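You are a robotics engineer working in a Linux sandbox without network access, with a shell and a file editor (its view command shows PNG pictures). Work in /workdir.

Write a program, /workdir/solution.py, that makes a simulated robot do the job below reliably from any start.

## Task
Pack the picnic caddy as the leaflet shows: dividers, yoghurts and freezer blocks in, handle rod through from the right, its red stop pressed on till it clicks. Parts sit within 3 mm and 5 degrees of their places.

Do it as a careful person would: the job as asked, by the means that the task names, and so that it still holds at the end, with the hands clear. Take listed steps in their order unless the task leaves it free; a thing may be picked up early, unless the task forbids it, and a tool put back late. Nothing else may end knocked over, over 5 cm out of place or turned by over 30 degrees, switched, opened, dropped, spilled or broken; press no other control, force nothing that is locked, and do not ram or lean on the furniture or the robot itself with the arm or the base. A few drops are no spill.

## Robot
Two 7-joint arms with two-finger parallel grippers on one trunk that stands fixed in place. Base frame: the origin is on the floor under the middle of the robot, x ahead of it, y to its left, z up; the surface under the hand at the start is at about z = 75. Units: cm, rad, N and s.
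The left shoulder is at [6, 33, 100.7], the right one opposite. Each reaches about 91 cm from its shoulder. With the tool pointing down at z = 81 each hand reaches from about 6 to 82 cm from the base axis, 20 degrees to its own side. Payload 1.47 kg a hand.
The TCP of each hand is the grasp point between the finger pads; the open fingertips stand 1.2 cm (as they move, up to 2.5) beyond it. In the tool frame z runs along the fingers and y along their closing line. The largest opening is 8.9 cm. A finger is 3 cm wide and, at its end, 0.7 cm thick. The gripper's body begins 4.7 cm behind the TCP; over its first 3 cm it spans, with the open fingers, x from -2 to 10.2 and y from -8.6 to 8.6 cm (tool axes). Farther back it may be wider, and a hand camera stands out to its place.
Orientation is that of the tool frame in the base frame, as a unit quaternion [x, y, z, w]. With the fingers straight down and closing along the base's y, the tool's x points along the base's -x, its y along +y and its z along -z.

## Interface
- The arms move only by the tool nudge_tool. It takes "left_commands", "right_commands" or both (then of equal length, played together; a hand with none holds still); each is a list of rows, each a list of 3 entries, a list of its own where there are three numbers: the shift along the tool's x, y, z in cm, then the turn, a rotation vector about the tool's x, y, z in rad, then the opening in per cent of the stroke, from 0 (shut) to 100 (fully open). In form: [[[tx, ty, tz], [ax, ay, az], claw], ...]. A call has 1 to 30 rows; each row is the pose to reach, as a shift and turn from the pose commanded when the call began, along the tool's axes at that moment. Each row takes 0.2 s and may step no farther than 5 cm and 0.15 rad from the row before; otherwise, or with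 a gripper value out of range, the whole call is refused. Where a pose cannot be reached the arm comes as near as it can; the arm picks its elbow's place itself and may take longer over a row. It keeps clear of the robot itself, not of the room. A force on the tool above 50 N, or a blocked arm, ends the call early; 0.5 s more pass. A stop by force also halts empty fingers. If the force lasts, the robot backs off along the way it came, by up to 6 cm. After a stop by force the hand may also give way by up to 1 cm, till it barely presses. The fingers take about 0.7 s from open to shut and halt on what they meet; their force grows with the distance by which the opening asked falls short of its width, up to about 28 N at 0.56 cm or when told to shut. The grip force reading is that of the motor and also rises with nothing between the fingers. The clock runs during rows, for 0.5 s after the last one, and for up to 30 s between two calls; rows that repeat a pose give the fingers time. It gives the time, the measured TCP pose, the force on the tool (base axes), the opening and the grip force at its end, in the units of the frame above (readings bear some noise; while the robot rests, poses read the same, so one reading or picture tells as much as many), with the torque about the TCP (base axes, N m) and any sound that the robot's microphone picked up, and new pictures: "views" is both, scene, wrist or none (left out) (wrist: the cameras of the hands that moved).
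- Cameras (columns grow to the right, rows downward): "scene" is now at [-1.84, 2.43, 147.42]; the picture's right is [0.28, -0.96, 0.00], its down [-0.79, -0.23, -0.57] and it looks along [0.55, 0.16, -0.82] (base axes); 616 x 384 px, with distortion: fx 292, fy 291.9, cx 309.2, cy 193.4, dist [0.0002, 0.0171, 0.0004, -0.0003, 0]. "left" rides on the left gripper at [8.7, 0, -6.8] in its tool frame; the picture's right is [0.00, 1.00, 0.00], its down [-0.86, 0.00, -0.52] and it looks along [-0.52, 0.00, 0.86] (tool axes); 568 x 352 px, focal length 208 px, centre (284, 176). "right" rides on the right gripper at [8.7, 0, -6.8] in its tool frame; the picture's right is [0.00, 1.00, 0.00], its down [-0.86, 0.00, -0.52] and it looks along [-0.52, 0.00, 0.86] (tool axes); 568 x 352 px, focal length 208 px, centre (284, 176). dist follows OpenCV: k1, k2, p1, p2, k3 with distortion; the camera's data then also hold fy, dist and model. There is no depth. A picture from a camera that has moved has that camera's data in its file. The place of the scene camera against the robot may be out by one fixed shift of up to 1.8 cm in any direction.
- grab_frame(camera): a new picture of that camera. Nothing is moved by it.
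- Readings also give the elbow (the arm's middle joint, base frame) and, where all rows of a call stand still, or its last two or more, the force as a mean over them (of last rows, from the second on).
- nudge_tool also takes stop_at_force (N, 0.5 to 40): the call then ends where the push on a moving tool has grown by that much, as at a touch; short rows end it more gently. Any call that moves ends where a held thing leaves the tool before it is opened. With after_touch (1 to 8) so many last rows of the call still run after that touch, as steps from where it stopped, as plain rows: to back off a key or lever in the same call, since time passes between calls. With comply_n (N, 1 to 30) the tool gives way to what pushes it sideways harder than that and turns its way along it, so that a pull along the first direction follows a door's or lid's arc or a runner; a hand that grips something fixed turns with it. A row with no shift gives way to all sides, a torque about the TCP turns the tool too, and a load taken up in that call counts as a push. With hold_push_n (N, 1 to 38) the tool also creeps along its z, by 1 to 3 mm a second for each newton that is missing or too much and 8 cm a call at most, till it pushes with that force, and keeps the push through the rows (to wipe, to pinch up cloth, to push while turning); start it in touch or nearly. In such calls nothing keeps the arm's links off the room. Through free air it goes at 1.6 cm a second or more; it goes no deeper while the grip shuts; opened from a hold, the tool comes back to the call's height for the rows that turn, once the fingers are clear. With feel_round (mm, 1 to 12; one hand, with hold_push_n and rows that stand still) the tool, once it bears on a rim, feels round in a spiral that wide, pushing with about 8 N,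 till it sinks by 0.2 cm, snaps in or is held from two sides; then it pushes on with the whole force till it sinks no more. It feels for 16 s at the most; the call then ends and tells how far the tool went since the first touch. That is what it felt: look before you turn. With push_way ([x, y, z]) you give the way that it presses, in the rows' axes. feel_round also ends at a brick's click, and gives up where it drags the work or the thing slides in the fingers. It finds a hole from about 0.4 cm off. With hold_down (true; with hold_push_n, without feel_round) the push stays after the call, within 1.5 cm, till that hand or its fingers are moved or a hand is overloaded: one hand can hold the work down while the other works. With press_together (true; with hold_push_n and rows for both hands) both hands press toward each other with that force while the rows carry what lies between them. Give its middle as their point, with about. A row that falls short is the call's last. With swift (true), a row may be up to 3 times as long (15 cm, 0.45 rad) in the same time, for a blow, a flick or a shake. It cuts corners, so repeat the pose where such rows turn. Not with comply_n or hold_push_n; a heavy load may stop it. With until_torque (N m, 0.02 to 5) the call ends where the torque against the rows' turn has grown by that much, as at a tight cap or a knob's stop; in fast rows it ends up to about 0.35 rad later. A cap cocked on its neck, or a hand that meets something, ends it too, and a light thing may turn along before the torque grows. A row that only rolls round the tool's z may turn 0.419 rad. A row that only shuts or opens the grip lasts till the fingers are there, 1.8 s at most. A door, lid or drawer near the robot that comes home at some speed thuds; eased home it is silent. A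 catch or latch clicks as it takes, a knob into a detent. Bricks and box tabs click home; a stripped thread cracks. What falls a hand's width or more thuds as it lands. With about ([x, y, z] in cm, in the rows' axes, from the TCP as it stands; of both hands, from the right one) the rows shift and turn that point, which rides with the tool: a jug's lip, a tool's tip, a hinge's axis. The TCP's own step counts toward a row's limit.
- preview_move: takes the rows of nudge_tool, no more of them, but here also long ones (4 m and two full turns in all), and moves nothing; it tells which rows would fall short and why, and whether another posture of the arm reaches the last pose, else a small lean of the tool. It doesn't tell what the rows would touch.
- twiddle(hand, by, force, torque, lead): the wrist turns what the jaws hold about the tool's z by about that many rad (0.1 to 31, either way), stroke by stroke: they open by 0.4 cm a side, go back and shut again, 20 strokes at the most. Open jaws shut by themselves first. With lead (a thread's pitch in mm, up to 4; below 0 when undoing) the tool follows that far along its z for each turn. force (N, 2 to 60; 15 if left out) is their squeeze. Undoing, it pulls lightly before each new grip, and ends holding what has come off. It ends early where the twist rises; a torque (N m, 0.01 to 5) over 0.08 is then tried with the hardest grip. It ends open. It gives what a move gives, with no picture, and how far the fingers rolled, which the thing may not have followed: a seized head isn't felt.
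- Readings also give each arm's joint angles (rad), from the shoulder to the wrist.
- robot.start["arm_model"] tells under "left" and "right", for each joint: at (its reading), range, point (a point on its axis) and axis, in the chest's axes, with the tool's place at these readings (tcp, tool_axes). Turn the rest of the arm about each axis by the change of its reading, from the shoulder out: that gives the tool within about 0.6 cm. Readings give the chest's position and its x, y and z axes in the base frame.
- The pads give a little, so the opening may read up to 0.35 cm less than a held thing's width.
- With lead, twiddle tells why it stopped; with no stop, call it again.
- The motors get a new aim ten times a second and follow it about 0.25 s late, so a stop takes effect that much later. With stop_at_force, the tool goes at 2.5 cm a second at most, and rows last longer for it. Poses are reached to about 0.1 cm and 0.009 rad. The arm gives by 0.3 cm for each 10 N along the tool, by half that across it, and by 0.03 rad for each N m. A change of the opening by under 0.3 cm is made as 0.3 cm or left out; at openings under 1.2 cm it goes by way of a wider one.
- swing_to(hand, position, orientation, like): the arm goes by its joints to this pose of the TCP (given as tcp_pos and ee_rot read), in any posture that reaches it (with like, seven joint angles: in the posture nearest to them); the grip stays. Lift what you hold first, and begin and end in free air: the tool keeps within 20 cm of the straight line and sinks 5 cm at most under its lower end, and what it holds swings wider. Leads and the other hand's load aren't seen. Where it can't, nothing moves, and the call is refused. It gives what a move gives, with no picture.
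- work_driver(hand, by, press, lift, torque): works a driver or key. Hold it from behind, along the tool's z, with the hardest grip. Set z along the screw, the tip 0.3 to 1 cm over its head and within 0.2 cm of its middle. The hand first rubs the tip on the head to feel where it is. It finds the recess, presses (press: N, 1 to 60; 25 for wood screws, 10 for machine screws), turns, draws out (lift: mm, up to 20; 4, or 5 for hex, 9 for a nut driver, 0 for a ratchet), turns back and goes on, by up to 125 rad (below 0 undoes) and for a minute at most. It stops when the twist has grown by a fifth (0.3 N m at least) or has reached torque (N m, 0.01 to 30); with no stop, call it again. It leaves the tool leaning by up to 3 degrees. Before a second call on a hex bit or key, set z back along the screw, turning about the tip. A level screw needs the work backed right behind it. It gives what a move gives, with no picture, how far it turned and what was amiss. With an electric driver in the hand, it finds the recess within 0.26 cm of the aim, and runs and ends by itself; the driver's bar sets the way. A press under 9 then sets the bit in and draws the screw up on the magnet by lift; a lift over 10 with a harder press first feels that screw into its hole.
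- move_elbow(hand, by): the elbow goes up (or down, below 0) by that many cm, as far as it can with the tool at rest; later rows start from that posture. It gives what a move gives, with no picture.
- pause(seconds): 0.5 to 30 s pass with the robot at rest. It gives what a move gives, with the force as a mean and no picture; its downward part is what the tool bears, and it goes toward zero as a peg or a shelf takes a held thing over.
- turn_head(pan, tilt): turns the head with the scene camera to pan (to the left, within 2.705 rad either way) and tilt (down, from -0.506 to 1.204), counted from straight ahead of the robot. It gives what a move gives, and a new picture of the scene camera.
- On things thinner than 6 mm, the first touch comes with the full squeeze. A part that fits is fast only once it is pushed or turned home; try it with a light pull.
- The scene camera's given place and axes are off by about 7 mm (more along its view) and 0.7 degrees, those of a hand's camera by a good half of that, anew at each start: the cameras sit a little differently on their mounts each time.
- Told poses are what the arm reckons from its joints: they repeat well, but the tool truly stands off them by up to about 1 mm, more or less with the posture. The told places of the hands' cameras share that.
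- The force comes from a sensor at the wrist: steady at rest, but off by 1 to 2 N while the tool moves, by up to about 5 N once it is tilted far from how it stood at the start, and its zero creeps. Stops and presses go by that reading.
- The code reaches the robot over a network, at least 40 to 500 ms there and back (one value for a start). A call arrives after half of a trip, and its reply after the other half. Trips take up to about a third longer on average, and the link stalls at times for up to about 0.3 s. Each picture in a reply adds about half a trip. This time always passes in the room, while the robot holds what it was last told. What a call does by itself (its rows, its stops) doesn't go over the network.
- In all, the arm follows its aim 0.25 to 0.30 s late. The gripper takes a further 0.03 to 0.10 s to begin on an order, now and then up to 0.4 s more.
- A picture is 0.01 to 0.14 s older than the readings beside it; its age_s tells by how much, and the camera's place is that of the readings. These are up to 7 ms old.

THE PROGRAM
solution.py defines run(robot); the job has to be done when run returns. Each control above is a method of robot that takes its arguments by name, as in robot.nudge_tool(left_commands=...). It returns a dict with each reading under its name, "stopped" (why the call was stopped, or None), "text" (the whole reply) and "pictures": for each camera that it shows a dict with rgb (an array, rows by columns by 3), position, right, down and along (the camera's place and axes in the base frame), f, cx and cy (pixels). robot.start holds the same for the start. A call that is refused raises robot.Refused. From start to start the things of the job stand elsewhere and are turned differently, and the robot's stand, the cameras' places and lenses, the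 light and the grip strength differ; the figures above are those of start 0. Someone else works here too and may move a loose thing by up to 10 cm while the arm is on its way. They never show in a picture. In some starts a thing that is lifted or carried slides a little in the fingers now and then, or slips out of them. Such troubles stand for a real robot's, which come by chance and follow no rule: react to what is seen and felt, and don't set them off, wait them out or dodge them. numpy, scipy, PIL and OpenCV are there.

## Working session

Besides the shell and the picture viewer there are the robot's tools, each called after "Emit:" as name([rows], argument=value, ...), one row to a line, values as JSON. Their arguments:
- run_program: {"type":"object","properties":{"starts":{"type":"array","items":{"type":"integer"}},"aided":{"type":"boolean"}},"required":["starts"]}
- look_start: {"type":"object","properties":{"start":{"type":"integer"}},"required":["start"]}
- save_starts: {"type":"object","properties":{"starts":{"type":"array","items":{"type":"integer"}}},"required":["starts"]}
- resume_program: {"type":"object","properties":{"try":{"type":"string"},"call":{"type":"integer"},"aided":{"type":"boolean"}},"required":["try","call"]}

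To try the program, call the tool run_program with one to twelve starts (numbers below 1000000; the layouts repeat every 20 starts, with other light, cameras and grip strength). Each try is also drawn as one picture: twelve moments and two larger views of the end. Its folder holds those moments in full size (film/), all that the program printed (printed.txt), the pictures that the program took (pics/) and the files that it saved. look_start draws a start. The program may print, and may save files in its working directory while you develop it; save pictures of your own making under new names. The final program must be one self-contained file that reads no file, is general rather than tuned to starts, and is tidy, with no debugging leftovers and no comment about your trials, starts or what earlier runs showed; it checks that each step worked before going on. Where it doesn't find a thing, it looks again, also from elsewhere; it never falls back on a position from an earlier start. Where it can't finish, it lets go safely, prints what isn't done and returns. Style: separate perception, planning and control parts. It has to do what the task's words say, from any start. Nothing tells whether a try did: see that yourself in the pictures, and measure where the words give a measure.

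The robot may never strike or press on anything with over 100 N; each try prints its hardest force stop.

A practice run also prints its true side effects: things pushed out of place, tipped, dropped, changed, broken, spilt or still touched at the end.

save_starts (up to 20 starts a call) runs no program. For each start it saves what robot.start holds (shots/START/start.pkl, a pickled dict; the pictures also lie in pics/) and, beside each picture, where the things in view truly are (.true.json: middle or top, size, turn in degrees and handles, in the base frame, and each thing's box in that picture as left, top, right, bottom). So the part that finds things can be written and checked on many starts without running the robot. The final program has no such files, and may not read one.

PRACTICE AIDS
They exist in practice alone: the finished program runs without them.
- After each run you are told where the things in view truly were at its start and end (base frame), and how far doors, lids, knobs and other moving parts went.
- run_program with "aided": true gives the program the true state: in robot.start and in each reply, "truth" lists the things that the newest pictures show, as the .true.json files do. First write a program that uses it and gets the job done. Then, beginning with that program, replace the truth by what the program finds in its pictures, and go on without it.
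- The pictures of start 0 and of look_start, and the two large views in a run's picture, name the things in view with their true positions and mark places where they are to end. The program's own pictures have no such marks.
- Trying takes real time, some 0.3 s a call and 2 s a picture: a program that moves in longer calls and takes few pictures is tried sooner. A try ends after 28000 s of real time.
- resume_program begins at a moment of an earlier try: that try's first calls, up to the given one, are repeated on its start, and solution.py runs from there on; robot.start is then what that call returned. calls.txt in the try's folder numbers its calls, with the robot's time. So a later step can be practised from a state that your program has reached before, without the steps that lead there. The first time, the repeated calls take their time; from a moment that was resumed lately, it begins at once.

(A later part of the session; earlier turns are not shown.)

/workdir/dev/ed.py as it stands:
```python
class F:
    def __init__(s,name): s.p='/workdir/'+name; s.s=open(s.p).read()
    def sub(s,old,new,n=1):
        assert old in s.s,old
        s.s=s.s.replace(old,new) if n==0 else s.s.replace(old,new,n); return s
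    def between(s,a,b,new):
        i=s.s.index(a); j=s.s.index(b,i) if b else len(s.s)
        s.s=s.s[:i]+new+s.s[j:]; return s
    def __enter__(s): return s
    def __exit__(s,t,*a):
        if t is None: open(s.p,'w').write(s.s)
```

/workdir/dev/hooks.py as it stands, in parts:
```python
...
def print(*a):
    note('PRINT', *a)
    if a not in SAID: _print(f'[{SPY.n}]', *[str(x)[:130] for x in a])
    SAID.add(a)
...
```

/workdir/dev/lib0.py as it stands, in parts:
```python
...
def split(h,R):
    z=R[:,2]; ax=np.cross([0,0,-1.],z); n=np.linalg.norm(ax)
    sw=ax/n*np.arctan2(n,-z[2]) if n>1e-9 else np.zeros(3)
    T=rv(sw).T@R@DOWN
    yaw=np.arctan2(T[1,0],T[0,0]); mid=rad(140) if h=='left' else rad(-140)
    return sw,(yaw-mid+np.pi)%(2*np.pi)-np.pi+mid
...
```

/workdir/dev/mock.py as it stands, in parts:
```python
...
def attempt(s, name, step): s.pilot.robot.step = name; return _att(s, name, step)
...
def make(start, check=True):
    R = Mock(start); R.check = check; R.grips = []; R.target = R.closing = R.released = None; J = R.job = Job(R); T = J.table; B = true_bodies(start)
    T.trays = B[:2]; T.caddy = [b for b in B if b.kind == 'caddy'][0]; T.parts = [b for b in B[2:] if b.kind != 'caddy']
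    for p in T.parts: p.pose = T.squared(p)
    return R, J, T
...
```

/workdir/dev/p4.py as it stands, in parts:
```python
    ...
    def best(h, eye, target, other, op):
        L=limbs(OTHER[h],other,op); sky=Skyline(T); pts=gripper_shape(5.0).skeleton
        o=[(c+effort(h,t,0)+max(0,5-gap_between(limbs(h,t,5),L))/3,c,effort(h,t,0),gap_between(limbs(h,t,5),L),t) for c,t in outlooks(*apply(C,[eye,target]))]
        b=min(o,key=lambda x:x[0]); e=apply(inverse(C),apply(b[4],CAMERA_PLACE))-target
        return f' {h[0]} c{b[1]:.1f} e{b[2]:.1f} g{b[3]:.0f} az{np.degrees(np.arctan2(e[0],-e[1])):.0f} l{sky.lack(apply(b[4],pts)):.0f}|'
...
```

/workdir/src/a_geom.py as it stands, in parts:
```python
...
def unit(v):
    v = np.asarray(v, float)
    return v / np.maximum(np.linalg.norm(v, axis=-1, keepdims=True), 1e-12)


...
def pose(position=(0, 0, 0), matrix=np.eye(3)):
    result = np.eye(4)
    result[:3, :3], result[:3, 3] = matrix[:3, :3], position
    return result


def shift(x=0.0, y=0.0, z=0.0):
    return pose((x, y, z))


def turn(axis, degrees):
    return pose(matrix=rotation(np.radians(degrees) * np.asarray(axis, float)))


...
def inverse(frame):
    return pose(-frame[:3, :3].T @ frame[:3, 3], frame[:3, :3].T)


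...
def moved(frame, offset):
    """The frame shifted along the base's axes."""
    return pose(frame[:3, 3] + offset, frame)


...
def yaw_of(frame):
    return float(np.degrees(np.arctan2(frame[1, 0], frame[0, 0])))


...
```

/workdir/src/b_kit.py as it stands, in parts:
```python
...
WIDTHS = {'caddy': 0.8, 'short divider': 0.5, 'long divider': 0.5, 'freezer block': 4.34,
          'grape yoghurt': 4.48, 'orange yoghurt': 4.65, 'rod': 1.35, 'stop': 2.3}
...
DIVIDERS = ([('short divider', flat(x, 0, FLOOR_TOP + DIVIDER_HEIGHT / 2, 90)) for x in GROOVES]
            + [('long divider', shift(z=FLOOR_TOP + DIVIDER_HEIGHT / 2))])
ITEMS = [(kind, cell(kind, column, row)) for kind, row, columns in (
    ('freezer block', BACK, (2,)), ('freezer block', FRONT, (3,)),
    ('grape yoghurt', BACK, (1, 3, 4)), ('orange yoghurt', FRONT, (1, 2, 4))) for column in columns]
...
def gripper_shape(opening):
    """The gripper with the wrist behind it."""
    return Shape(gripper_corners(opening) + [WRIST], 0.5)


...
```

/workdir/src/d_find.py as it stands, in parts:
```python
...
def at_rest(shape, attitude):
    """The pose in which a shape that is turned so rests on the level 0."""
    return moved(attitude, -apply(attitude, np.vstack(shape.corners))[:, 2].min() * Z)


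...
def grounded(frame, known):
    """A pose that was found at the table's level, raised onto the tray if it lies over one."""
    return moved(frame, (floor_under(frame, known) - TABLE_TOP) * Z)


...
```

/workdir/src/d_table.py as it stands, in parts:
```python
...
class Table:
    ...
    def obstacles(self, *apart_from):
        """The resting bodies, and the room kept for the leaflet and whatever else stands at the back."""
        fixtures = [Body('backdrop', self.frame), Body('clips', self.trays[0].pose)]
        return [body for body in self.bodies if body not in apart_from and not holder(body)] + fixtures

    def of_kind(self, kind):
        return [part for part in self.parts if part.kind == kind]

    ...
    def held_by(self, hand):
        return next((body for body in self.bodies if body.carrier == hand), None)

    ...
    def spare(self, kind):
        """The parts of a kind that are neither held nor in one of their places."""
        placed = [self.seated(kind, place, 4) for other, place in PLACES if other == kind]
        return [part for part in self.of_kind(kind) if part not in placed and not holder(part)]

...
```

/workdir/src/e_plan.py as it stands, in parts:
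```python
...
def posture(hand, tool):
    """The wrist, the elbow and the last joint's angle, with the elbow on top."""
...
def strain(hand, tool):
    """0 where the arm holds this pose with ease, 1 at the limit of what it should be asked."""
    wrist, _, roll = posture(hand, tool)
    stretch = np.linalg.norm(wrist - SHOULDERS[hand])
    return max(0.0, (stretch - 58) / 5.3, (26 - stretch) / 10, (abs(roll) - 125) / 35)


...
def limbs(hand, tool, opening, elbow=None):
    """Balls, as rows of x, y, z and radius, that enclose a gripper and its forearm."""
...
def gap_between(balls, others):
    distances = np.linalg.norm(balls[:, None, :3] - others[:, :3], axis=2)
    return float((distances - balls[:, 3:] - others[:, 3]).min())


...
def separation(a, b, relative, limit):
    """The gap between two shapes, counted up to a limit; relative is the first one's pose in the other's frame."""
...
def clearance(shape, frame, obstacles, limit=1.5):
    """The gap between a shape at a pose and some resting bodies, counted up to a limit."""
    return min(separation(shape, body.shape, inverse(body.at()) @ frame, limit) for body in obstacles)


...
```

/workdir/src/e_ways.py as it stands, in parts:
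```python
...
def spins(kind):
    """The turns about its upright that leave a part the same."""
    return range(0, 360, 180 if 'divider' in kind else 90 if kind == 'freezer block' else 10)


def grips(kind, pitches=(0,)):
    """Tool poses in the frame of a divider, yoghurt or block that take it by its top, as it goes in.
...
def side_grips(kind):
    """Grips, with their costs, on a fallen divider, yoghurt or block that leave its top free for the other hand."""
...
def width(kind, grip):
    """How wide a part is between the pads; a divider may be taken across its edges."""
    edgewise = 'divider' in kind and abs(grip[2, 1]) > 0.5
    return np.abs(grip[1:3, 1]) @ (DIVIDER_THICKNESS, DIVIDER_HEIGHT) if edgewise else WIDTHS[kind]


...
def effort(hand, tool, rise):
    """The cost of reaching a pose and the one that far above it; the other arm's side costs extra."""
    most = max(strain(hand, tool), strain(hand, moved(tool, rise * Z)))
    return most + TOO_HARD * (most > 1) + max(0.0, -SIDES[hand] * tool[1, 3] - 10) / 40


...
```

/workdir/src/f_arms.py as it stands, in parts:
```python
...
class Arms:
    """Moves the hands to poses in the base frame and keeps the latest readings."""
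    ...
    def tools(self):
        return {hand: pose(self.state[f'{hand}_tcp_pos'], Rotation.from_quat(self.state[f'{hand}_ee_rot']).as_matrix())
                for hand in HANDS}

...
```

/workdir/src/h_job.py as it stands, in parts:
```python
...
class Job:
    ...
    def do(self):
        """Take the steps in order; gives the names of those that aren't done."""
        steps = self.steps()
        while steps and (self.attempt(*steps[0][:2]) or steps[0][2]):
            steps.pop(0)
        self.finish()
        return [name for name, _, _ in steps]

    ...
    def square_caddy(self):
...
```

```bash
cd /workdir; grep -h "  grip" runs/020_start2[789]/notes.txt | awk '{print $5,$(NF-3),$(NF-1),$NF}' | sort | uniq | tr '\n' ';'; cat > dev/m7.py <<'EOF'
exec(open('/workdir/dev/mock.py').read().split("if __name__")[0])
_t=Arms.travel
def travel(s,hand,poses):
    st=[strain(hand,p) for p in poses]
    if max(st)>1 and s.table.known:
        i=int(np.argmax(st)); b=s.table.held_by(hand); print(s.robot.step,hand,b and b.kind,i,len(st),round(max(st),2),poses[i][:3,3],poses[i][:3,2],'roll',round(posture(hand,poses[i])[2]),'from',s.tools[hand][:3,3],'to',poses[-1][:3,3])
    _t(s,hand,poses)
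Arms.travel=travel
for a in sys.argv[1:]:
    R,J,T=make(int(a),False); print(a,'caddy',T.caddy.pose[:2,3],[t.pose[:2,3] for t in T.trays]); J.do()
EOF
echo; python dev/m7.py 2 7 15
```

```text
caddy 0 0.81 27.8;freezer 0 4.39 27.3;freezer 0 4.39 27.6;freezer 0 4.4 27.5;freezer 0 4.4 27.6;freezer 0 4.4 28.0;freezer 0 4.41 27.6;freezer 0 4.41 27.9;grape 4.22 4.43 7.0;grape 4.22 4.43 7.1;grape 4.22 4.43 7.3;grape 4.22 4.44 5.3;grape 4.22 4.44 5.4;grape 4.22 4.44 8.2;grape 4.22 4.47 6.1;grape 4.22 4.47 6.2;grape 4.22 4.48 8.6;grape 4.22 4.51 7.5;grape 4.22 4.51 7.9;grape 4.22 4.53 6.2;grape 4.22 4.53 7.1;long 0 0.48 26.4;long 0 0.48 26.7;long 0 0.49 26.3;orange 4.32 4.65 16.9;orange 4.32 4.65 17.2;orange 4.32 4.67 17.1;orange 4.32 4.68 17.1;orange 4.32 4.71 16.7;orange 4.32 4.71 19.0;rod 0 1.35 27.7;rod 0 1.35 27.8;rod 0 1.35 28.6;rod 0 1.36 27.7;rod 0 1.36 28.0;rod 0 1.36 28.2;short 0 0.48 26.3;short 0 0.48 26.5;short 0 0.48 26.7;short 0 0.48 26.8;short 0 0.49 26.6;short 0 0.49 27.0;short 0 0.51 26.9;stop 0 2.28 27.6;stop 0 2.28 28.0;
2 caddy [60.6  9.9] [array([53.11, 41.62]), array([ 53.65, -22.56])]
put in the grape yoghurt left grape yoghurt 2 16 1.05 [ 57.7  -11.    96.18] [ 0.  0. -1.] roll -37 from [ 57.7  -11.    86.98] to [ 63.14  18.51 101.68]
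put in the grape yoghurt right grape yoghurt 12 15 1.31 [ 63.74   1.48 101.68] [ 0.  0. -1.] roll -51 from [ 58.4  -26.1   86.98] to [ 63.74   1.48 101.68]
7 caddy [59.6 10.9] [array([49.2 , 40.86]), array([ 48.9, -19.7])]
put in the grape yoghurt right grape yoghurt 12 15 1.07 [ 61.69   2.16 101.68] [ 0.  0. -1.] roll -43 from [ 53.5  -23.5   86.98] to [ 61.69   2.16 101.68]
15 caddy [59.4 10.6] [array([53.9 , 43.22]), array([ 54.5, -20. ])]
put in the grape yoghurt left grape yoghurt 4 15 1.05 [59.31 -6.87 99.68] [ 0.  0. -1.] roll -43 from [59.1  -8.6  86.98] to [ 62.54  19.02 101.68]
put in the grape yoghurt right grape yoghurt 12 15 1.09 [ 61.94   1.99 101.68] [ 0.  0. -1.] roll -46 from [ 59.1  -23.8   86.98] to [ 61.94   1.99 101.68]
```

```bash
cd /workdir; python - <<'EOF'
import sys; sys.path.insert(0,'dev')
from ed import F
with F('src/e_ways.py') as f:
    f.between('''    outward = unit((end[:3, 3] - table.caddy''','def plan_pick','''    outward = (end - table.caddy.pose)[:3, 3] * [1, 1, 0]
    by_a_gable = abs(outward @ table.caddy.pose[:3, 0]) > 7
    return effort(hand, end, 17 if by_a_gable else 12) + 0.1 * (1 + unit(outward) @ end[:3, 0])


''')
EOF
python dev/mock.py 2 7 15 | cut -c1-250
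cat > dev/m8.py <<'EOF'
# fallen-part scenarios in the kinematic mock
exec(open('/workdir/dev/mock.py').read().split("if __name__")[0])
_ph=plan_handover; H=[]
def plan_handover(*a):
    r=_ph(*a); H.append(round(r[0],1)); return r
_pf=plan_fetch
def plan_fetch(*a):
    r=_pf(*a); H.append(round(r[0],1)); return r
import builtins
def print_(*a): H.append(str(a[0])[-60:])
def one(seed):
    global print
    rng=np.random.default_rng(seed); start=seed%20
    R,J,T=make(start); T.known=True; J.square_caddy()
    kind=['grape yoghurt','freezer block','short divider','orange yoghurt','long divider','grape yoghurt','short divider'][seed%7]
    todo=DIVIDERS+ITEMS; idx=[i for i,(k,_) in enumerate(todo) if k==kind]; n=int(rng.choice(idx))
    for k,pl in todo[:n]:
        p=T.spare(k)[0]; p.pose,p.carrier=pl,T.caddy
    part=T.spare(kind)[0]; home=part.pose
    for i in range(300):
        fr=at_rest(part.shape,turn(Z,yaw_of(home)+rng.normal(0,25) if 'div' in kind else rng.uniform(0,360))@turn(X if 'div' in kind else Y,90*rng.choice([-1,1])))
        fr=grounded(moved(fr,[*(home[:2,3]+rng.normal(0,4+i/30,2)),75]),T.trays)
        if clearance(part.shape,moved(fr,0.1*Z),T.obstacles(part))>0.05 and (inverse(T.frame)@fr)[1,3]>-11: break
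    part.pose=fr; H.clear(); R.worst={}; R.grips=[]; t0=time.time(); print=print_
    J.search=lambda: None
    try:
        ok=True
        for k,pl in todo[n:idx[-1]+1]:
            ok&=J.attempt(k,partial(J.put_divider if 'div' in k else J.put_item,k,pl))
    except Exception: ok=traceback.format_exc()[-300:]
    print=builtins.print
    return ' '.join(map(str,[seed,kind[:6],ok,list(dict.fromkeys(H)),*[f'{k} {v[0]:.2f},' for k,v in R.worst.items()],round(time.time()-t0),*R.grips[:6]]))
if __name__=='__main__':
    import multiprocessing as mp
    with mp.Pool(2) as p:
        for r in p.imap(one,eval(sys.argv[1])): print(r,flush=True)
EOF
export OMP_NUM_THREADS=1 OPENBLAS_NUM_THREADS=1; python dev/m8.py 'range(28)' | cut -c1-260
```

```text
2 calls 264 [] gap 0.97 oghurt, -strain -1.05 oghurt, room -0.05 top on, hands 1.50 ivider, 60 sL sL sL lL fR/24 fR gL gR/12 gR/12 oL oL/12 oR rL rR*3 rL*7 sL
7 calls 269 [] gap 1.23 he rod, -strain -0.89 he kit, room -0.05 top on, hands 0.61 he rod, 50 sL sL sL lL fR/24 fR gL gL/12 gL/24 oL oL oR rL rR*6 rL*10 sL
15 calls 267 [] gap 1.23 he rod, -strain -1.26 he kit, room -0.05 top on, hands 0.61 he rod, 50 sL sL sL lL fR/24 fR gL gR/12 gR/12 oL oL oR rL rR*1 rL*5 sL
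0 grape  True [np.float64(1.5), np.float64(0.2)] gap -0.38, -strain -0.00, room 0.36, hands 0.60, 3 gR/90 gL*2
1 freeze True [np.float64(0.3), np.float64(1.0), np.float64(5.8)] gap -1.17, -strain -1.54, room 1.05, hands -0.20, 2 fL fR/90*9 fL*4
2 short  True [np.float64(2.0), 0.7] gap -0.04, -strain -0.66, room 0.30, hands 1.10, 2 sL*-4 sR*3
3 orange True [np.float64(1.0), np.float64(0.1)] gap -0.38, -strain -0.00, room 0.08, hands 0.61, 5 oR/90 oL*1
4 long d True [np.float64(3.4), np.float64(0.0)] gap 1.68, -strain -1.64, room -0.14, hands 1.50, 3 lL*14 lR*1
5 grape  True [np.float64(2.0), 0.1] gap -0.35, -strain -1.12, room 0.59, hands 0.60, 3 gR/90 gL*6
6 short  False [np.float64(0.1), np.float64(27.9), 'short divider: there is no way to take the short divider'] gap 8.40, -strain -0.17, room 1.46, hands 1.50, 22 sL
7 grape  True [np.float64(1.0), 0.7] gap -0.39, -strain -0.89, room 0.63, hands 0.30, 3 gR/90 gL/12*6
8 freeze True [np.float64(1.7), 5.8] gap -1.17, -strain -0.74, room 1.05, hands -0.20, 1 fR/90*-8 fL*2
9 short  False [np.float64(0.1), np.float64(27.3), 'short divider: there is no way to take the short divider'] gap 6.89, -strain -1.20, room 1.47, hands 1.50, 19 sL
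10 orange True [np.float64(1.6), 0.1] gap -0.21, -strain -0.00, room 0.08, hands 0.61, 4 oR/90 oL*2
11 long d False [np.float64(30.2), 'long divider: there is no way to take the long divider'] 17
12 grape  True [np.float64(0.6), np.float64(1.6), 0.0] gap 1.28, -strain -0.06, room 0.42, hands 1.50, 5 gR gR/90 gL*4
13 short  False [np.float64(2.6), 31.8, 'hort divider: there is no way to hand the short divider over'] gap 15.38, -strain -0.78, room 0.28, 7 sL*14 sL*14 sL*14 sL*14 sL*14 sL*14
14 grape  False [np.float64(0.3), np.float64(0.6), np.float64(1.5), 26.5, 'rape yoghurt: there is no way to hand the grape yoghurt over'] gap 1.72, -strain -1.12, room 0.42, hands 1.36, 20 gL gR gL/90*16 gL/90*16 gL/90*16 gL/90*16
15 freeze False [np.float64(30.3), 'freezer block: there is no way to take the freezer block'] 9
16 short  False [np.float64(0.2), np.float64(3.0), np.float64(32.1), 'hort divider: there is no way to hand the short divider over'] gap 5.74, -strain -0.08, room -0.19, hands 1.50, 9 sL sL*15 sL*15 sL*15 sL*15 sL*15
17 orange True [np.float64(2.0), 0.1] gap -0.21, -strain -0.30, room 0.08, hands 0.61, 4 oR/90 oL*2
18 long d False [np.float64(28.2), 'long divider: there is no way to take the long divider'] 16
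19 grape  True [np.float64(0.7), np.float64(3.2), 2.1] gap -1.02, -strain -0.10, room 0.42, hands -0.28, 8 gR gR/90 gL*3
20 short  False [np.float64(2.0), np.float64(32.0), 'hort divider: there is no way to hand the short divider over'] gap 37.92, -strain -0.00, room 1.50, 4 sL*-5 sL*-5 sL*-5 sL*-5 sL*-5 sL*-5
21 grape  True [np.float64(0.0), np.float64(0.9), np.float64(1.5), 0.1] gap -0.38, -strain -1.54, room 0.36, hands 0.60, 7 gL gL gL/90 gR*4
22 freeze True [np.float64(1.6), 0.0] gap 0.52, -strain -0.66, room 0.77, hands 1.50, 1 fR/90 fL*3
23 short  False [np.float64(0.7), np.float64(0.1), np.float64(2.0), np.float64(32.0), 'hort divider: there is no way to hand the short divider over'] gap 2.96, -strain -0.00, room 0.30, hands 1.50, 6 sL sL sL*6 sL*6 sL*6 sL*6
24 orange True [np.float64(1.6), np.float64(1.0), np.float64(0.0)] gap 0.23, -strain -0.90, room -0.32, hands 0.30, 7 oL oL/90 oR/24*1
25 long d True [np.float64(7.0), 0.5] gap 1.69, -strain -1.12, room -0.34, hands 1.50, 4 lL*16 lR*6
26 grape  True [np.float64(1.0), 0.7] gap -0.39, -strain -0.01, room 0.70, hands 0.30, 3 gR/90 gL/12*5
27 short  False [np.float64(0.7), np.float64(0.1), np.float64(2.0), 33.1, 'hort divider: there is no way to hand the short divider over'] gap 1.35, -strain -0.89, room 0.30, hands 1.50, 5 sL sL sL*12 sL*12 sL*12 sL*12
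```

```bash
cd /workdir; cat > dev/m9.py <<'EOF'
exec(open('/workdir/dev/mock.py').read().split("if __name__")[0])
R,J,T=make(5); T.known=True
for kind in ('short divider','long divider','freezer block','grape yoghurt'):
    part=T.of_kind(kind)[0]; G=side_grips(kind); n=len(spins(kind))
    final=grips(kind)[0][1]
    for i,(c,g) in enumerate(G):
        if (i//2)%n: continue
        if 'div' in kind and (i//4)%3!=2: continue
        if 'div' in kind and ((i//12)%7) not in (0,3,6): continue
        op=round(width(kind,g)+1.9,1); giving,taking=gripper_shape(op),gripper_shape(round(WIDTHS[kind]+1.9,1)); best=[]
        for yaw in list(spins(kind))[::3 if n>4 else 1]:
            grip=turn(Z,yaw)@final
            room=min(separation(taking,giving,inverse(g)@grip@shift(z=-b),1.5) for b in (0,2,4))
            fr=pose((45,0,100)); 
            up,side=unit(-grip[:3,2]-g[:3,2]),unit(grip[:3,2]-g[:3,2]); fr=pose((45,0,100),np.array([np.cross(side,up),side,up]))
            arms=gap_between(limbs('left',fr@g,op),limbs('right',fr@grip@shift(z=-6),op)); best.append((round(min(room,arms),2),round(room,2),round(arms,1),yaw))
        print(kind[:6],round(c,1),'tcp',g[:3,3].round(1),'z',g[:3,2].round(1),'x',g[:3,0].round(1),max(best)[1:])
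EOF
python dev/m9.py | sed 's/np.float64//g'
```

```text
short  2.5 tcp [-3.9 -0.7  0.5] z [ 0.   0.8 -0.6] x [-1.  0.  0.] (-1.55, -1.4, 180)
short  2.5 tcp [-3.9 -0.7  0.5] z [ 0.   0.8 -0.6] x [1. 0. 0.] (-1.8, -1.4, 180)
short  1.6 tcp [-3.9 -2.2  0. ] z [ 0.  1. -0.] x [-1.  0.  0.] (0.62, 0.7, 180)
short  1.6 tcp [-3.9 -2.2  0. ] z [ 0.  1. -0.] x [1. 0. 0.] (0.62, 0.7, 180)
short  2.5 tcp [-3.9 -0.7 -0.5] z [0.  0.8 0.6] x [-1.  0.  0.] (0.9, 1.9, 180)
short  2.5 tcp [-3.9 -0.7 -0.5] z [0.  0.8 0.6] x [ 1. -0.  0.] (0.9, 1.9, 180)
short  2.5 tcp [ 3.9 -0.7  0.5] z [ 0.   0.8 -0.6] x [-1.  0.  0.] (-1.8, -1.4, 0)
short  2.5 tcp [ 3.9 -0.7  0.5] z [ 0.   0.8 -0.6] x [1. 0. 0.] (-1.55, -1.4, 0)
short  1.6 tcp [ 3.9 -2.2  0. ] z [ 0.  1. -0.] x [-1.  0.  0.] (0.62, 0.7, 180)
short  1.6 tcp [ 3.9 -2.2  0. ] z [ 0.  1. -0.] x [1. 0. 0.] (0.62, 0.7, 180)
short  2.5 tcp [ 3.9 -0.7 -0.5] z [0.  0.8 0.6] x [-1.  0.  0.] (0.9, 1.9, 180)
short  2.5 tcp [ 3.9 -0.7 -0.5] z [0.  0.8 0.6] x [ 1. -0.  0.] (0.9, 1.9, 180)
long d 2.5 tcp [-2.8 -0.7  0.5] z [ 0.   0.8 -0.6] x [-1.  0.  0.] (-0.48, 0.0, 180)
long d 2.5 tcp [-2.8 -0.7  0.5] z [ 0.   0.8 -0.6] x [1. 0. 0.] (-0.5, -0.0, 180)
long d 1.6 tcp [-2.8 -2.2  0. ] z [ 0.  1. -0.] x [-1.  0.  0.] (1.5, 2.0, 180)
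long d 1.6 tcp [-2.8 -2.2  0. ] z [ 0.  1. -0.] x [1. 0. 0.] (1.5, 2.0, 180)
long d 2.5 tcp [-2.8 -0.7 -0.5] z [0.  0.8 0.6] x [-1.  0.  0.] (1.5, 3.1, 180)
long d 2.5 tcp [-2.8 -0.7 -0.5] z [0.  0.8 0.6] x [ 1. -0.  0.] (1.5, 3.1, 180)
long d 2.5 tcp [ 2.8 -0.7  0.5] z [ 0.   0.8 -0.6] x [-1.  0.  0.] (-0.5, -0.0, 0)
long d 2.5 tcp [ 2.8 -0.7  0.5] z [ 0.   0.8 -0.6] x [1. 0. 0.] (-0.48, 0.0, 0)
long d 1.6 tcp [ 2.8 -2.2  0. ] z [ 0.  1. -0.] x [-1.  0.  0.] (1.5, 2.0, 0)
long d 1.6 tcp [ 2.8 -2.2  0. ] z [ 0.  1. -0.] x [1. 0. 0.] (1.5, 2.0, 0)
long d 2.5 tcp [ 2.8 -0.7 -0.5] z [0.  0.8 0.6] x [-1.  0.  0.] (1.5, 3.1, 0)
long d 2.5 tcp [ 2.8 -0.7 -0.5] z [0.  0.8 0.6] x [ 1. -0.  0.] (1.5, 3.1, 0)
long d 2.5 tcp [-8.5 -0.7  0.5] z [ 0.   0.8 -0.6] x [-1.  0.  0.] (1.5, 4.5, 180)
long d 2.5 tcp [-8.5 -0.7  0.5] z [ 0.   0.8 -0.6] x [1. 0. 0.] (-0.16, 0.0, 180)
long d 1.6 tcp [-8.5 -2.2  0. ] z [ 0.  1. -0.] x [-1.  0.  0.] (1.5, 6.9, 180)
long d 1.6 tcp [-8.5 -2.2  0. ] z [ 0.  1. -0.] x [1. 0. 0.] (1.5, 4.9, 180)
long d 2.5 tcp [-8.5 -0.7 -0.5] z [0.  0.8 0.6] x [-1.  0.  0.] (1.5, 8.0, 180)
long d 2.5 tcp [-8.5 -0.7 -0.5] z [0.  0.8 0.6] x [ 1. -0.  0.] (1.5, 8.0, 180)
long d 2.5 tcp [ 8.5 -0.7  0.5] z [ 0.   0.8 -0.6] x [-1.  0.  0.] (-0.16, 0.0, 0)
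long d 2.5 tcp [ 8.5 -0.7  0.5] z [ 0.   0.8 -0.6] x [1. 0. 0.] (1.5, 4.5, 0)
long d 1.6 tcp [ 8.5 -2.2  0. ] z [ 0.  1. -0.] x [-1.  0.  0.] (1.5, 4.9, 0)
long d 1.6 tcp [ 8.5 -2.2  0. ] z [ 0.  1. -0.] x [1. 0. 0.] (1.5, 6.9, 0)
long d 2.5 tcp [ 8.5 -0.7 -0.5] z [0.  0.8 0.6] x [-1.  0.  0.] (1.5, 8.0, 0)
long d 2.5 tcp [ 8.5 -0.7 -0.5] z [0.  0.8 0.6] x [ 1. -0.  0.] (1.5, 8.0, 0)
freeze 1.0 tcp [ 0.9  0.  -0.3] z [-1.  0. -0.] x [-0.  0.  1.] (0.11, 4.2, 0)
freeze 1.0 tcp [ 0.9  0.  -0.3] z [-1.  0. -0.] x [ 0.  0. -1.] (0.89, 3.9, 270)
freeze 1.5 tcp [ 1.7  0.  -0.3] z [-1.  0. -0.] x [-0.  0.  1.] (0.62, 0.9, 270)
freeze 1.5 tcp [ 1.7  0.  -0.3] z [-1.  0. -0.] x [ 0.  0. -1.] (1.16, 4.5, 270)
freeze 1.2 tcp [ 0.8  0.  -0.7] z [-0.9  0.   0.4] x [0.4 0.  0.9] (1.5, 4.4, 270)
freeze 1.2 tcp [ 0.8  0.  -0.7] z [-0.9  0.   0.4] x [-0.4  0.  -0.9] (1.5, 6.0, 270)
freeze 1.8 tcp [ 1.5  0.  -1. ] z [-0.9  0.   0.4] x [0.4 0.  0.9] (1.5, 5.2, 270)
freeze 1.8 tcp [ 1.5  0.  -1. ] z [-0.9  0.   0.4] x [-0.4  0.  -0.9] (1.5, 6.1, 270)
freeze 1.5 tcp [ 0.6  0.  -1. ] z [-0.6  0.   0.8] x [0.8 0.  0.6] (1.5, 6.2, 270)
freeze 1.5 tcp [ 0.6  0.  -1. ] z [-0.6  0.   0.8] x [-0.8  0.  -0.6] (1.5, 6.2, 270)
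freeze 2.0 tcp [ 1.1  0.  -1.6] z [-0.6  0.   0.8] x [0.8 0.  0.6] (1.5, 6.6, 270)
freeze 2.0 tcp [ 1.1  0.  -1.6] z [-0.6  0.   0.8] x [-0.8  0.  -0.6] (1.5, 6.6, 270)
freeze 1.6 tcp [ 0.9  0.  -2. ] z [-1.  0. -0.] x [-0.  0.  1.] (1.5, 4.5, 0)
freeze 1.6 tcp [ 0.9  0.  -2. ] z [-1.  0. -0.] x [ 0.  0. -1.] (1.5, 6.5, 180)
freeze 2.1 tcp [ 1.7  0.  -2. ] z [-1.  0. -0.] x [-0.  0.  1.] (1.5, 5.2, 0)
freeze 2.1 tcp [ 1.7  0.  -2. ] z [-1.  0. -0.] x [ 0.  0. -1.] (1.5, 6.6, 180)
freeze 1.8 tcp [ 0.8  0.  -2.4] z [-0.9  0.   0.4] x [0.4 0.  0.9] (1.5, 5.4, 270)
freeze 1.8 tcp [ 0.8  0.  -2.4] z [-0.9  0.   0.4] x [-0.4  0.  -0.9] (1.5, 7.6, 270)
freeze 2.3 tcp [ 1.5  0.  -2.7] z [-0.9  0.   0.4] x [0.4 0.  0.9] (1.5, 6.2, 270)
freeze 2.3 tcp [ 1.5  0.  -2.7] z [-0.9  0.   0.4] x [-0.4  0.  -0.9] (1.5, 7.7, 270)
freeze 2.1 tcp [ 0.6  0.  -2.7] z [-0.6  0.   0.8] x [0.8 0.  0.6] (1.5, 7.7, 270)
freeze 2.1 tcp [ 0.6  0.  -2.7] z [-0.6  0.   0.8] x [-0.8  0.  -0.6] (1.5, 7.7, 270)
freeze 2.6 tcp [ 1.1  0.  -3.3] z [-0.6  0.   0.8] x [0.8 0.  0.6] (1.5, 8.2, 270)
freeze 2.6 tcp [ 1.1  0.  -3.3] z [-0.6  0.   0.8] x [-0.8  0.  -0.6] (1.5, 8.2, 270)
freeze 1.4 tcp [0.9 0.  1. ] z [-1.  0. -0.] x [-0.  0.  1.] (-0.18, 0.1, 270)
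freeze 1.4 tcp [0.9 0.  1. ] z [-1.  0. -0.] x [ 0.  0. -1.] (0.89, 3.0, 270)
freeze 1.9 tcp [1.7 0.  1. ] z [-1.  0. -0.] x [-0.  0.  1.] (0.57, 0.9, 270)
freeze 1.9 tcp [1.7 0.  1. ] z [-1.  0. -0.] x [ 0.  0. -1.] (1.16, 3.6, 270)
freeze 1.7 tcp [0.8 0.  0.6] z [-0.9  0.   0.4] x [0.4 0.  0.9] (1.05, 3.8, 270)
freeze 1.7 tcp [0.8 0.  0.6] z [-0.9  0.   0.4] x [-0.4  0.  -0.9] (1.05, 4.9, 270)
freeze 2.2 tcp [1.5 0.  0.3] z [-0.9  0.   0.4] x [0.4 0.  0.9] (1.25, 4.6, 270)
freeze 2.2 tcp [1.5 0.  0.3] z [-0.9  0.   0.4] x [-0.4  0.  -0.9] (1.25, 5.0, 270)
freeze 1.9 tcp [0.6 0.  0.3] z [-0.6  0.   0.8] x [0.8 0.  0.6] (1.5, 5.0, 270)
freeze 1.9 tcp [0.6 0.  0.3] z [-0.6  0.   0.8] x [-0.8  0.  -0.6] (1.5, 5.0, 270)
freeze 2.4 tcp [ 1.1  0.  -0.3] z [-0.6  0.   0.8] x [0.8 0.  0.6] (1.5, 5.4, 270)
freeze 2.4 tcp [ 1.1  0.  -0.3] z [-0.6  0.   0.8] x [-0.8  0.  -0.6] (1.5, 5.4, 270)
grape  1.0 tcp [ 0.9  0.  -0.3] z [-1.  0. -0.] x [-0.  0.  1.] (0.94, 4.3, 0)
grape  1.0 tcp [ 0.9  0.  -0.3] z [-1.  0. -0.] x [ 0.  0. -1.] (1.14, 4.4, 270)
grape  1.5 tcp [ 1.7  0.  -0.3] z [-1.  0. -0.] x [-0.  0.  1.] (0.94, 5.0, 0)
grape  1.5 tcp [ 1.7  0.  -0.3] z [-1.  0. -0.] x [ 0.  0. -1.] (1.18, 5.0, 270)
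grape  1.2 tcp [ 0.8  0.  -0.7] z [-0.9  0.   0.4] x [0.4 0.  0.9] (1.5, 4.7, 270)
grape  1.2 tcp [ 0.8  0.  -0.7] z [-0.9  0.   0.4] x [-0.4  0.  -0.9] (1.5, 6.8, 270)
grape  1.8 tcp [ 1.5  0.  -1. ] z [-0.9  0.   0.4] x [0.4 0.  0.9] (1.5, 5.5, 270)
grape  1.8 tcp [ 1.5  0.  -1. ] z [-0.9  0.   0.4] x [-0.4  0.  -0.9] (1.5, 6.9, 270)
grape  1.5 tcp [ 0.6  0.  -1. ] z [-0.6  0.   0.8] x [0.8 0.  0.6] (1.5, 6.9, 270)
grape  1.5 tcp [ 0.6  0.  -1. ] z [-0.6  0.   0.8] x [-0.8  0.  -0.6] (1.5, 6.9, 270)
grape  2.0 tcp [ 1.1  0.  -1.6] z [-0.6  0.   0.8] x [0.8 0.  0.6] (1.5, 7.4, 270)
grape  2.0 tcp [ 1.1  0.  -1.6] z [-0.6  0.   0.8] x [-0.8  0.  -0.6] (1.5, 7.4, 270)
grape  1.6 tcp [ 0.9  0.  -2. ] z [-1.  0. -0.] x [-0.  0.  1.] (1.5, 4.7, 180)
grape  1.6 tcp [ 0.9  0.  -2. ] z [-1.  0. -0.] x [ 0.  0. -1.] (1.5, 7.3, 180)
grape  2.1 tcp [ 1.7  0.  -2. ] z [-1.  0. -0.] x [-0.  0.  1.] (1.5, 5.4, 180)
grape  2.1 tcp [ 1.7  0.  -2. ] z [-1.  0. -0.] x [ 0.  0. -1.] (1.5, 7.3, 330)
grape  1.8 tcp [ 0.8  0.  -2.4] z [-0.9  0.   0.4] x [0.4 0.  0.9] (1.5, 7.5, 330)
grape  1.8 tcp [ 0.8  0.  -2.4] z [-0.9  0.   0.4] x [-0.4  0.  -0.9] (1.5, 8.3, 270)
grape  2.3 tcp [ 1.5  0.  -2.7] z [-0.9  0.   0.4] x [0.4 0.  0.9] (1.5, 7.8, 330)
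grape  2.3 tcp [ 1.5  0.  -2.7] z [-0.9  0.   0.4] x [-0.4  0.  -0.9] (1.5, 8.5, 270)
grape  2.1 tcp [ 0.6  0.  -2.7] z [-0.6  0.   0.8] x [0.8 0.  0.6] (1.5, 8.5, 270)
grape  2.1 tcp [ 0.6  0.  -2.7] z [-0.6  0.   0.8] x [-0.8  0.  -0.6] (1.5, 8.5, 270)
grape  2.6 tcp [ 1.1  0.  -3.3] z [-0.6  0.   0.8] x [0.8 0.  0.6] (1.5, 9.0, 270)
grape  2.6 tcp [ 1.1  0.  -3.3] z [-0.6  0.   0.8] x [-0.8  0.  -0.6] (1.5, 9.0, 270)
grape  1.4 tcp [0.9 0.  1. ] z [-1.  0. -0.] x [-0.  0.  1.] (-0.02, 0.7, 300)
grape  1.4 tcp [0.9 0.  1. ] z [-1.  0. -0.] x [ 0.  0. -1.] (0.95, 3.5, 270)
grape  1.9 tcp [1.7 0.  1. ] z [-1.  0. -0.] x [-0.  0.  1.] (0.53, 0.8, 270)
grape  1.9 tcp [1.7 0.  1. ] z [-1.  0. -0.] x [ 0.  0. -1.] (1.18, 4.0, 270)
grape  1.7 tcp [0.8 0.  0.6] z [-0.9  0.   0.4] x [0.4 0.  0.9] (1.5, 4.0, 270)
grape  1.7 tcp [0.8 0.  0.6] z [-0.9  0.   0.4] x [-0.4  0.  -0.9] (1.5, 5.6, 270)
grape  2.2 tcp [1.5 0.  0.3] z [-0.9  0.   0.4] x [0.4 0.  0.9] (1.5, 4.8, 270)
grape  2.2 tcp [1.5 0.  0.3] z [-0.9  0.   0.4] x [-0.4  0.  -0.9] (1.5, 5.7, 270)
grape  1.9 tcp [0.6 0.  0.3] z [-0.6  0.   0.8] x [0.8 0.  0.6] (1.5, 5.8, 270)
grape  1.9 tcp [0.6 0.  0.3] z [-0.6  0.   0.8] x [-0.8  0.  -0.6] (1.5, 5.8, 270)
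grape  2.4 tcp [ 1.1  0.  -0.3] z [-0.6  0.   0.8] x [0.8 0.  0.6] (1.5, 6.2, 270)
grape  2.4 tcp [ 1.1  0.  -0.3] z [-0.6  0.   0.8] x [-0.8  0.  -0.6] (1.5, 6.2, 270)
```

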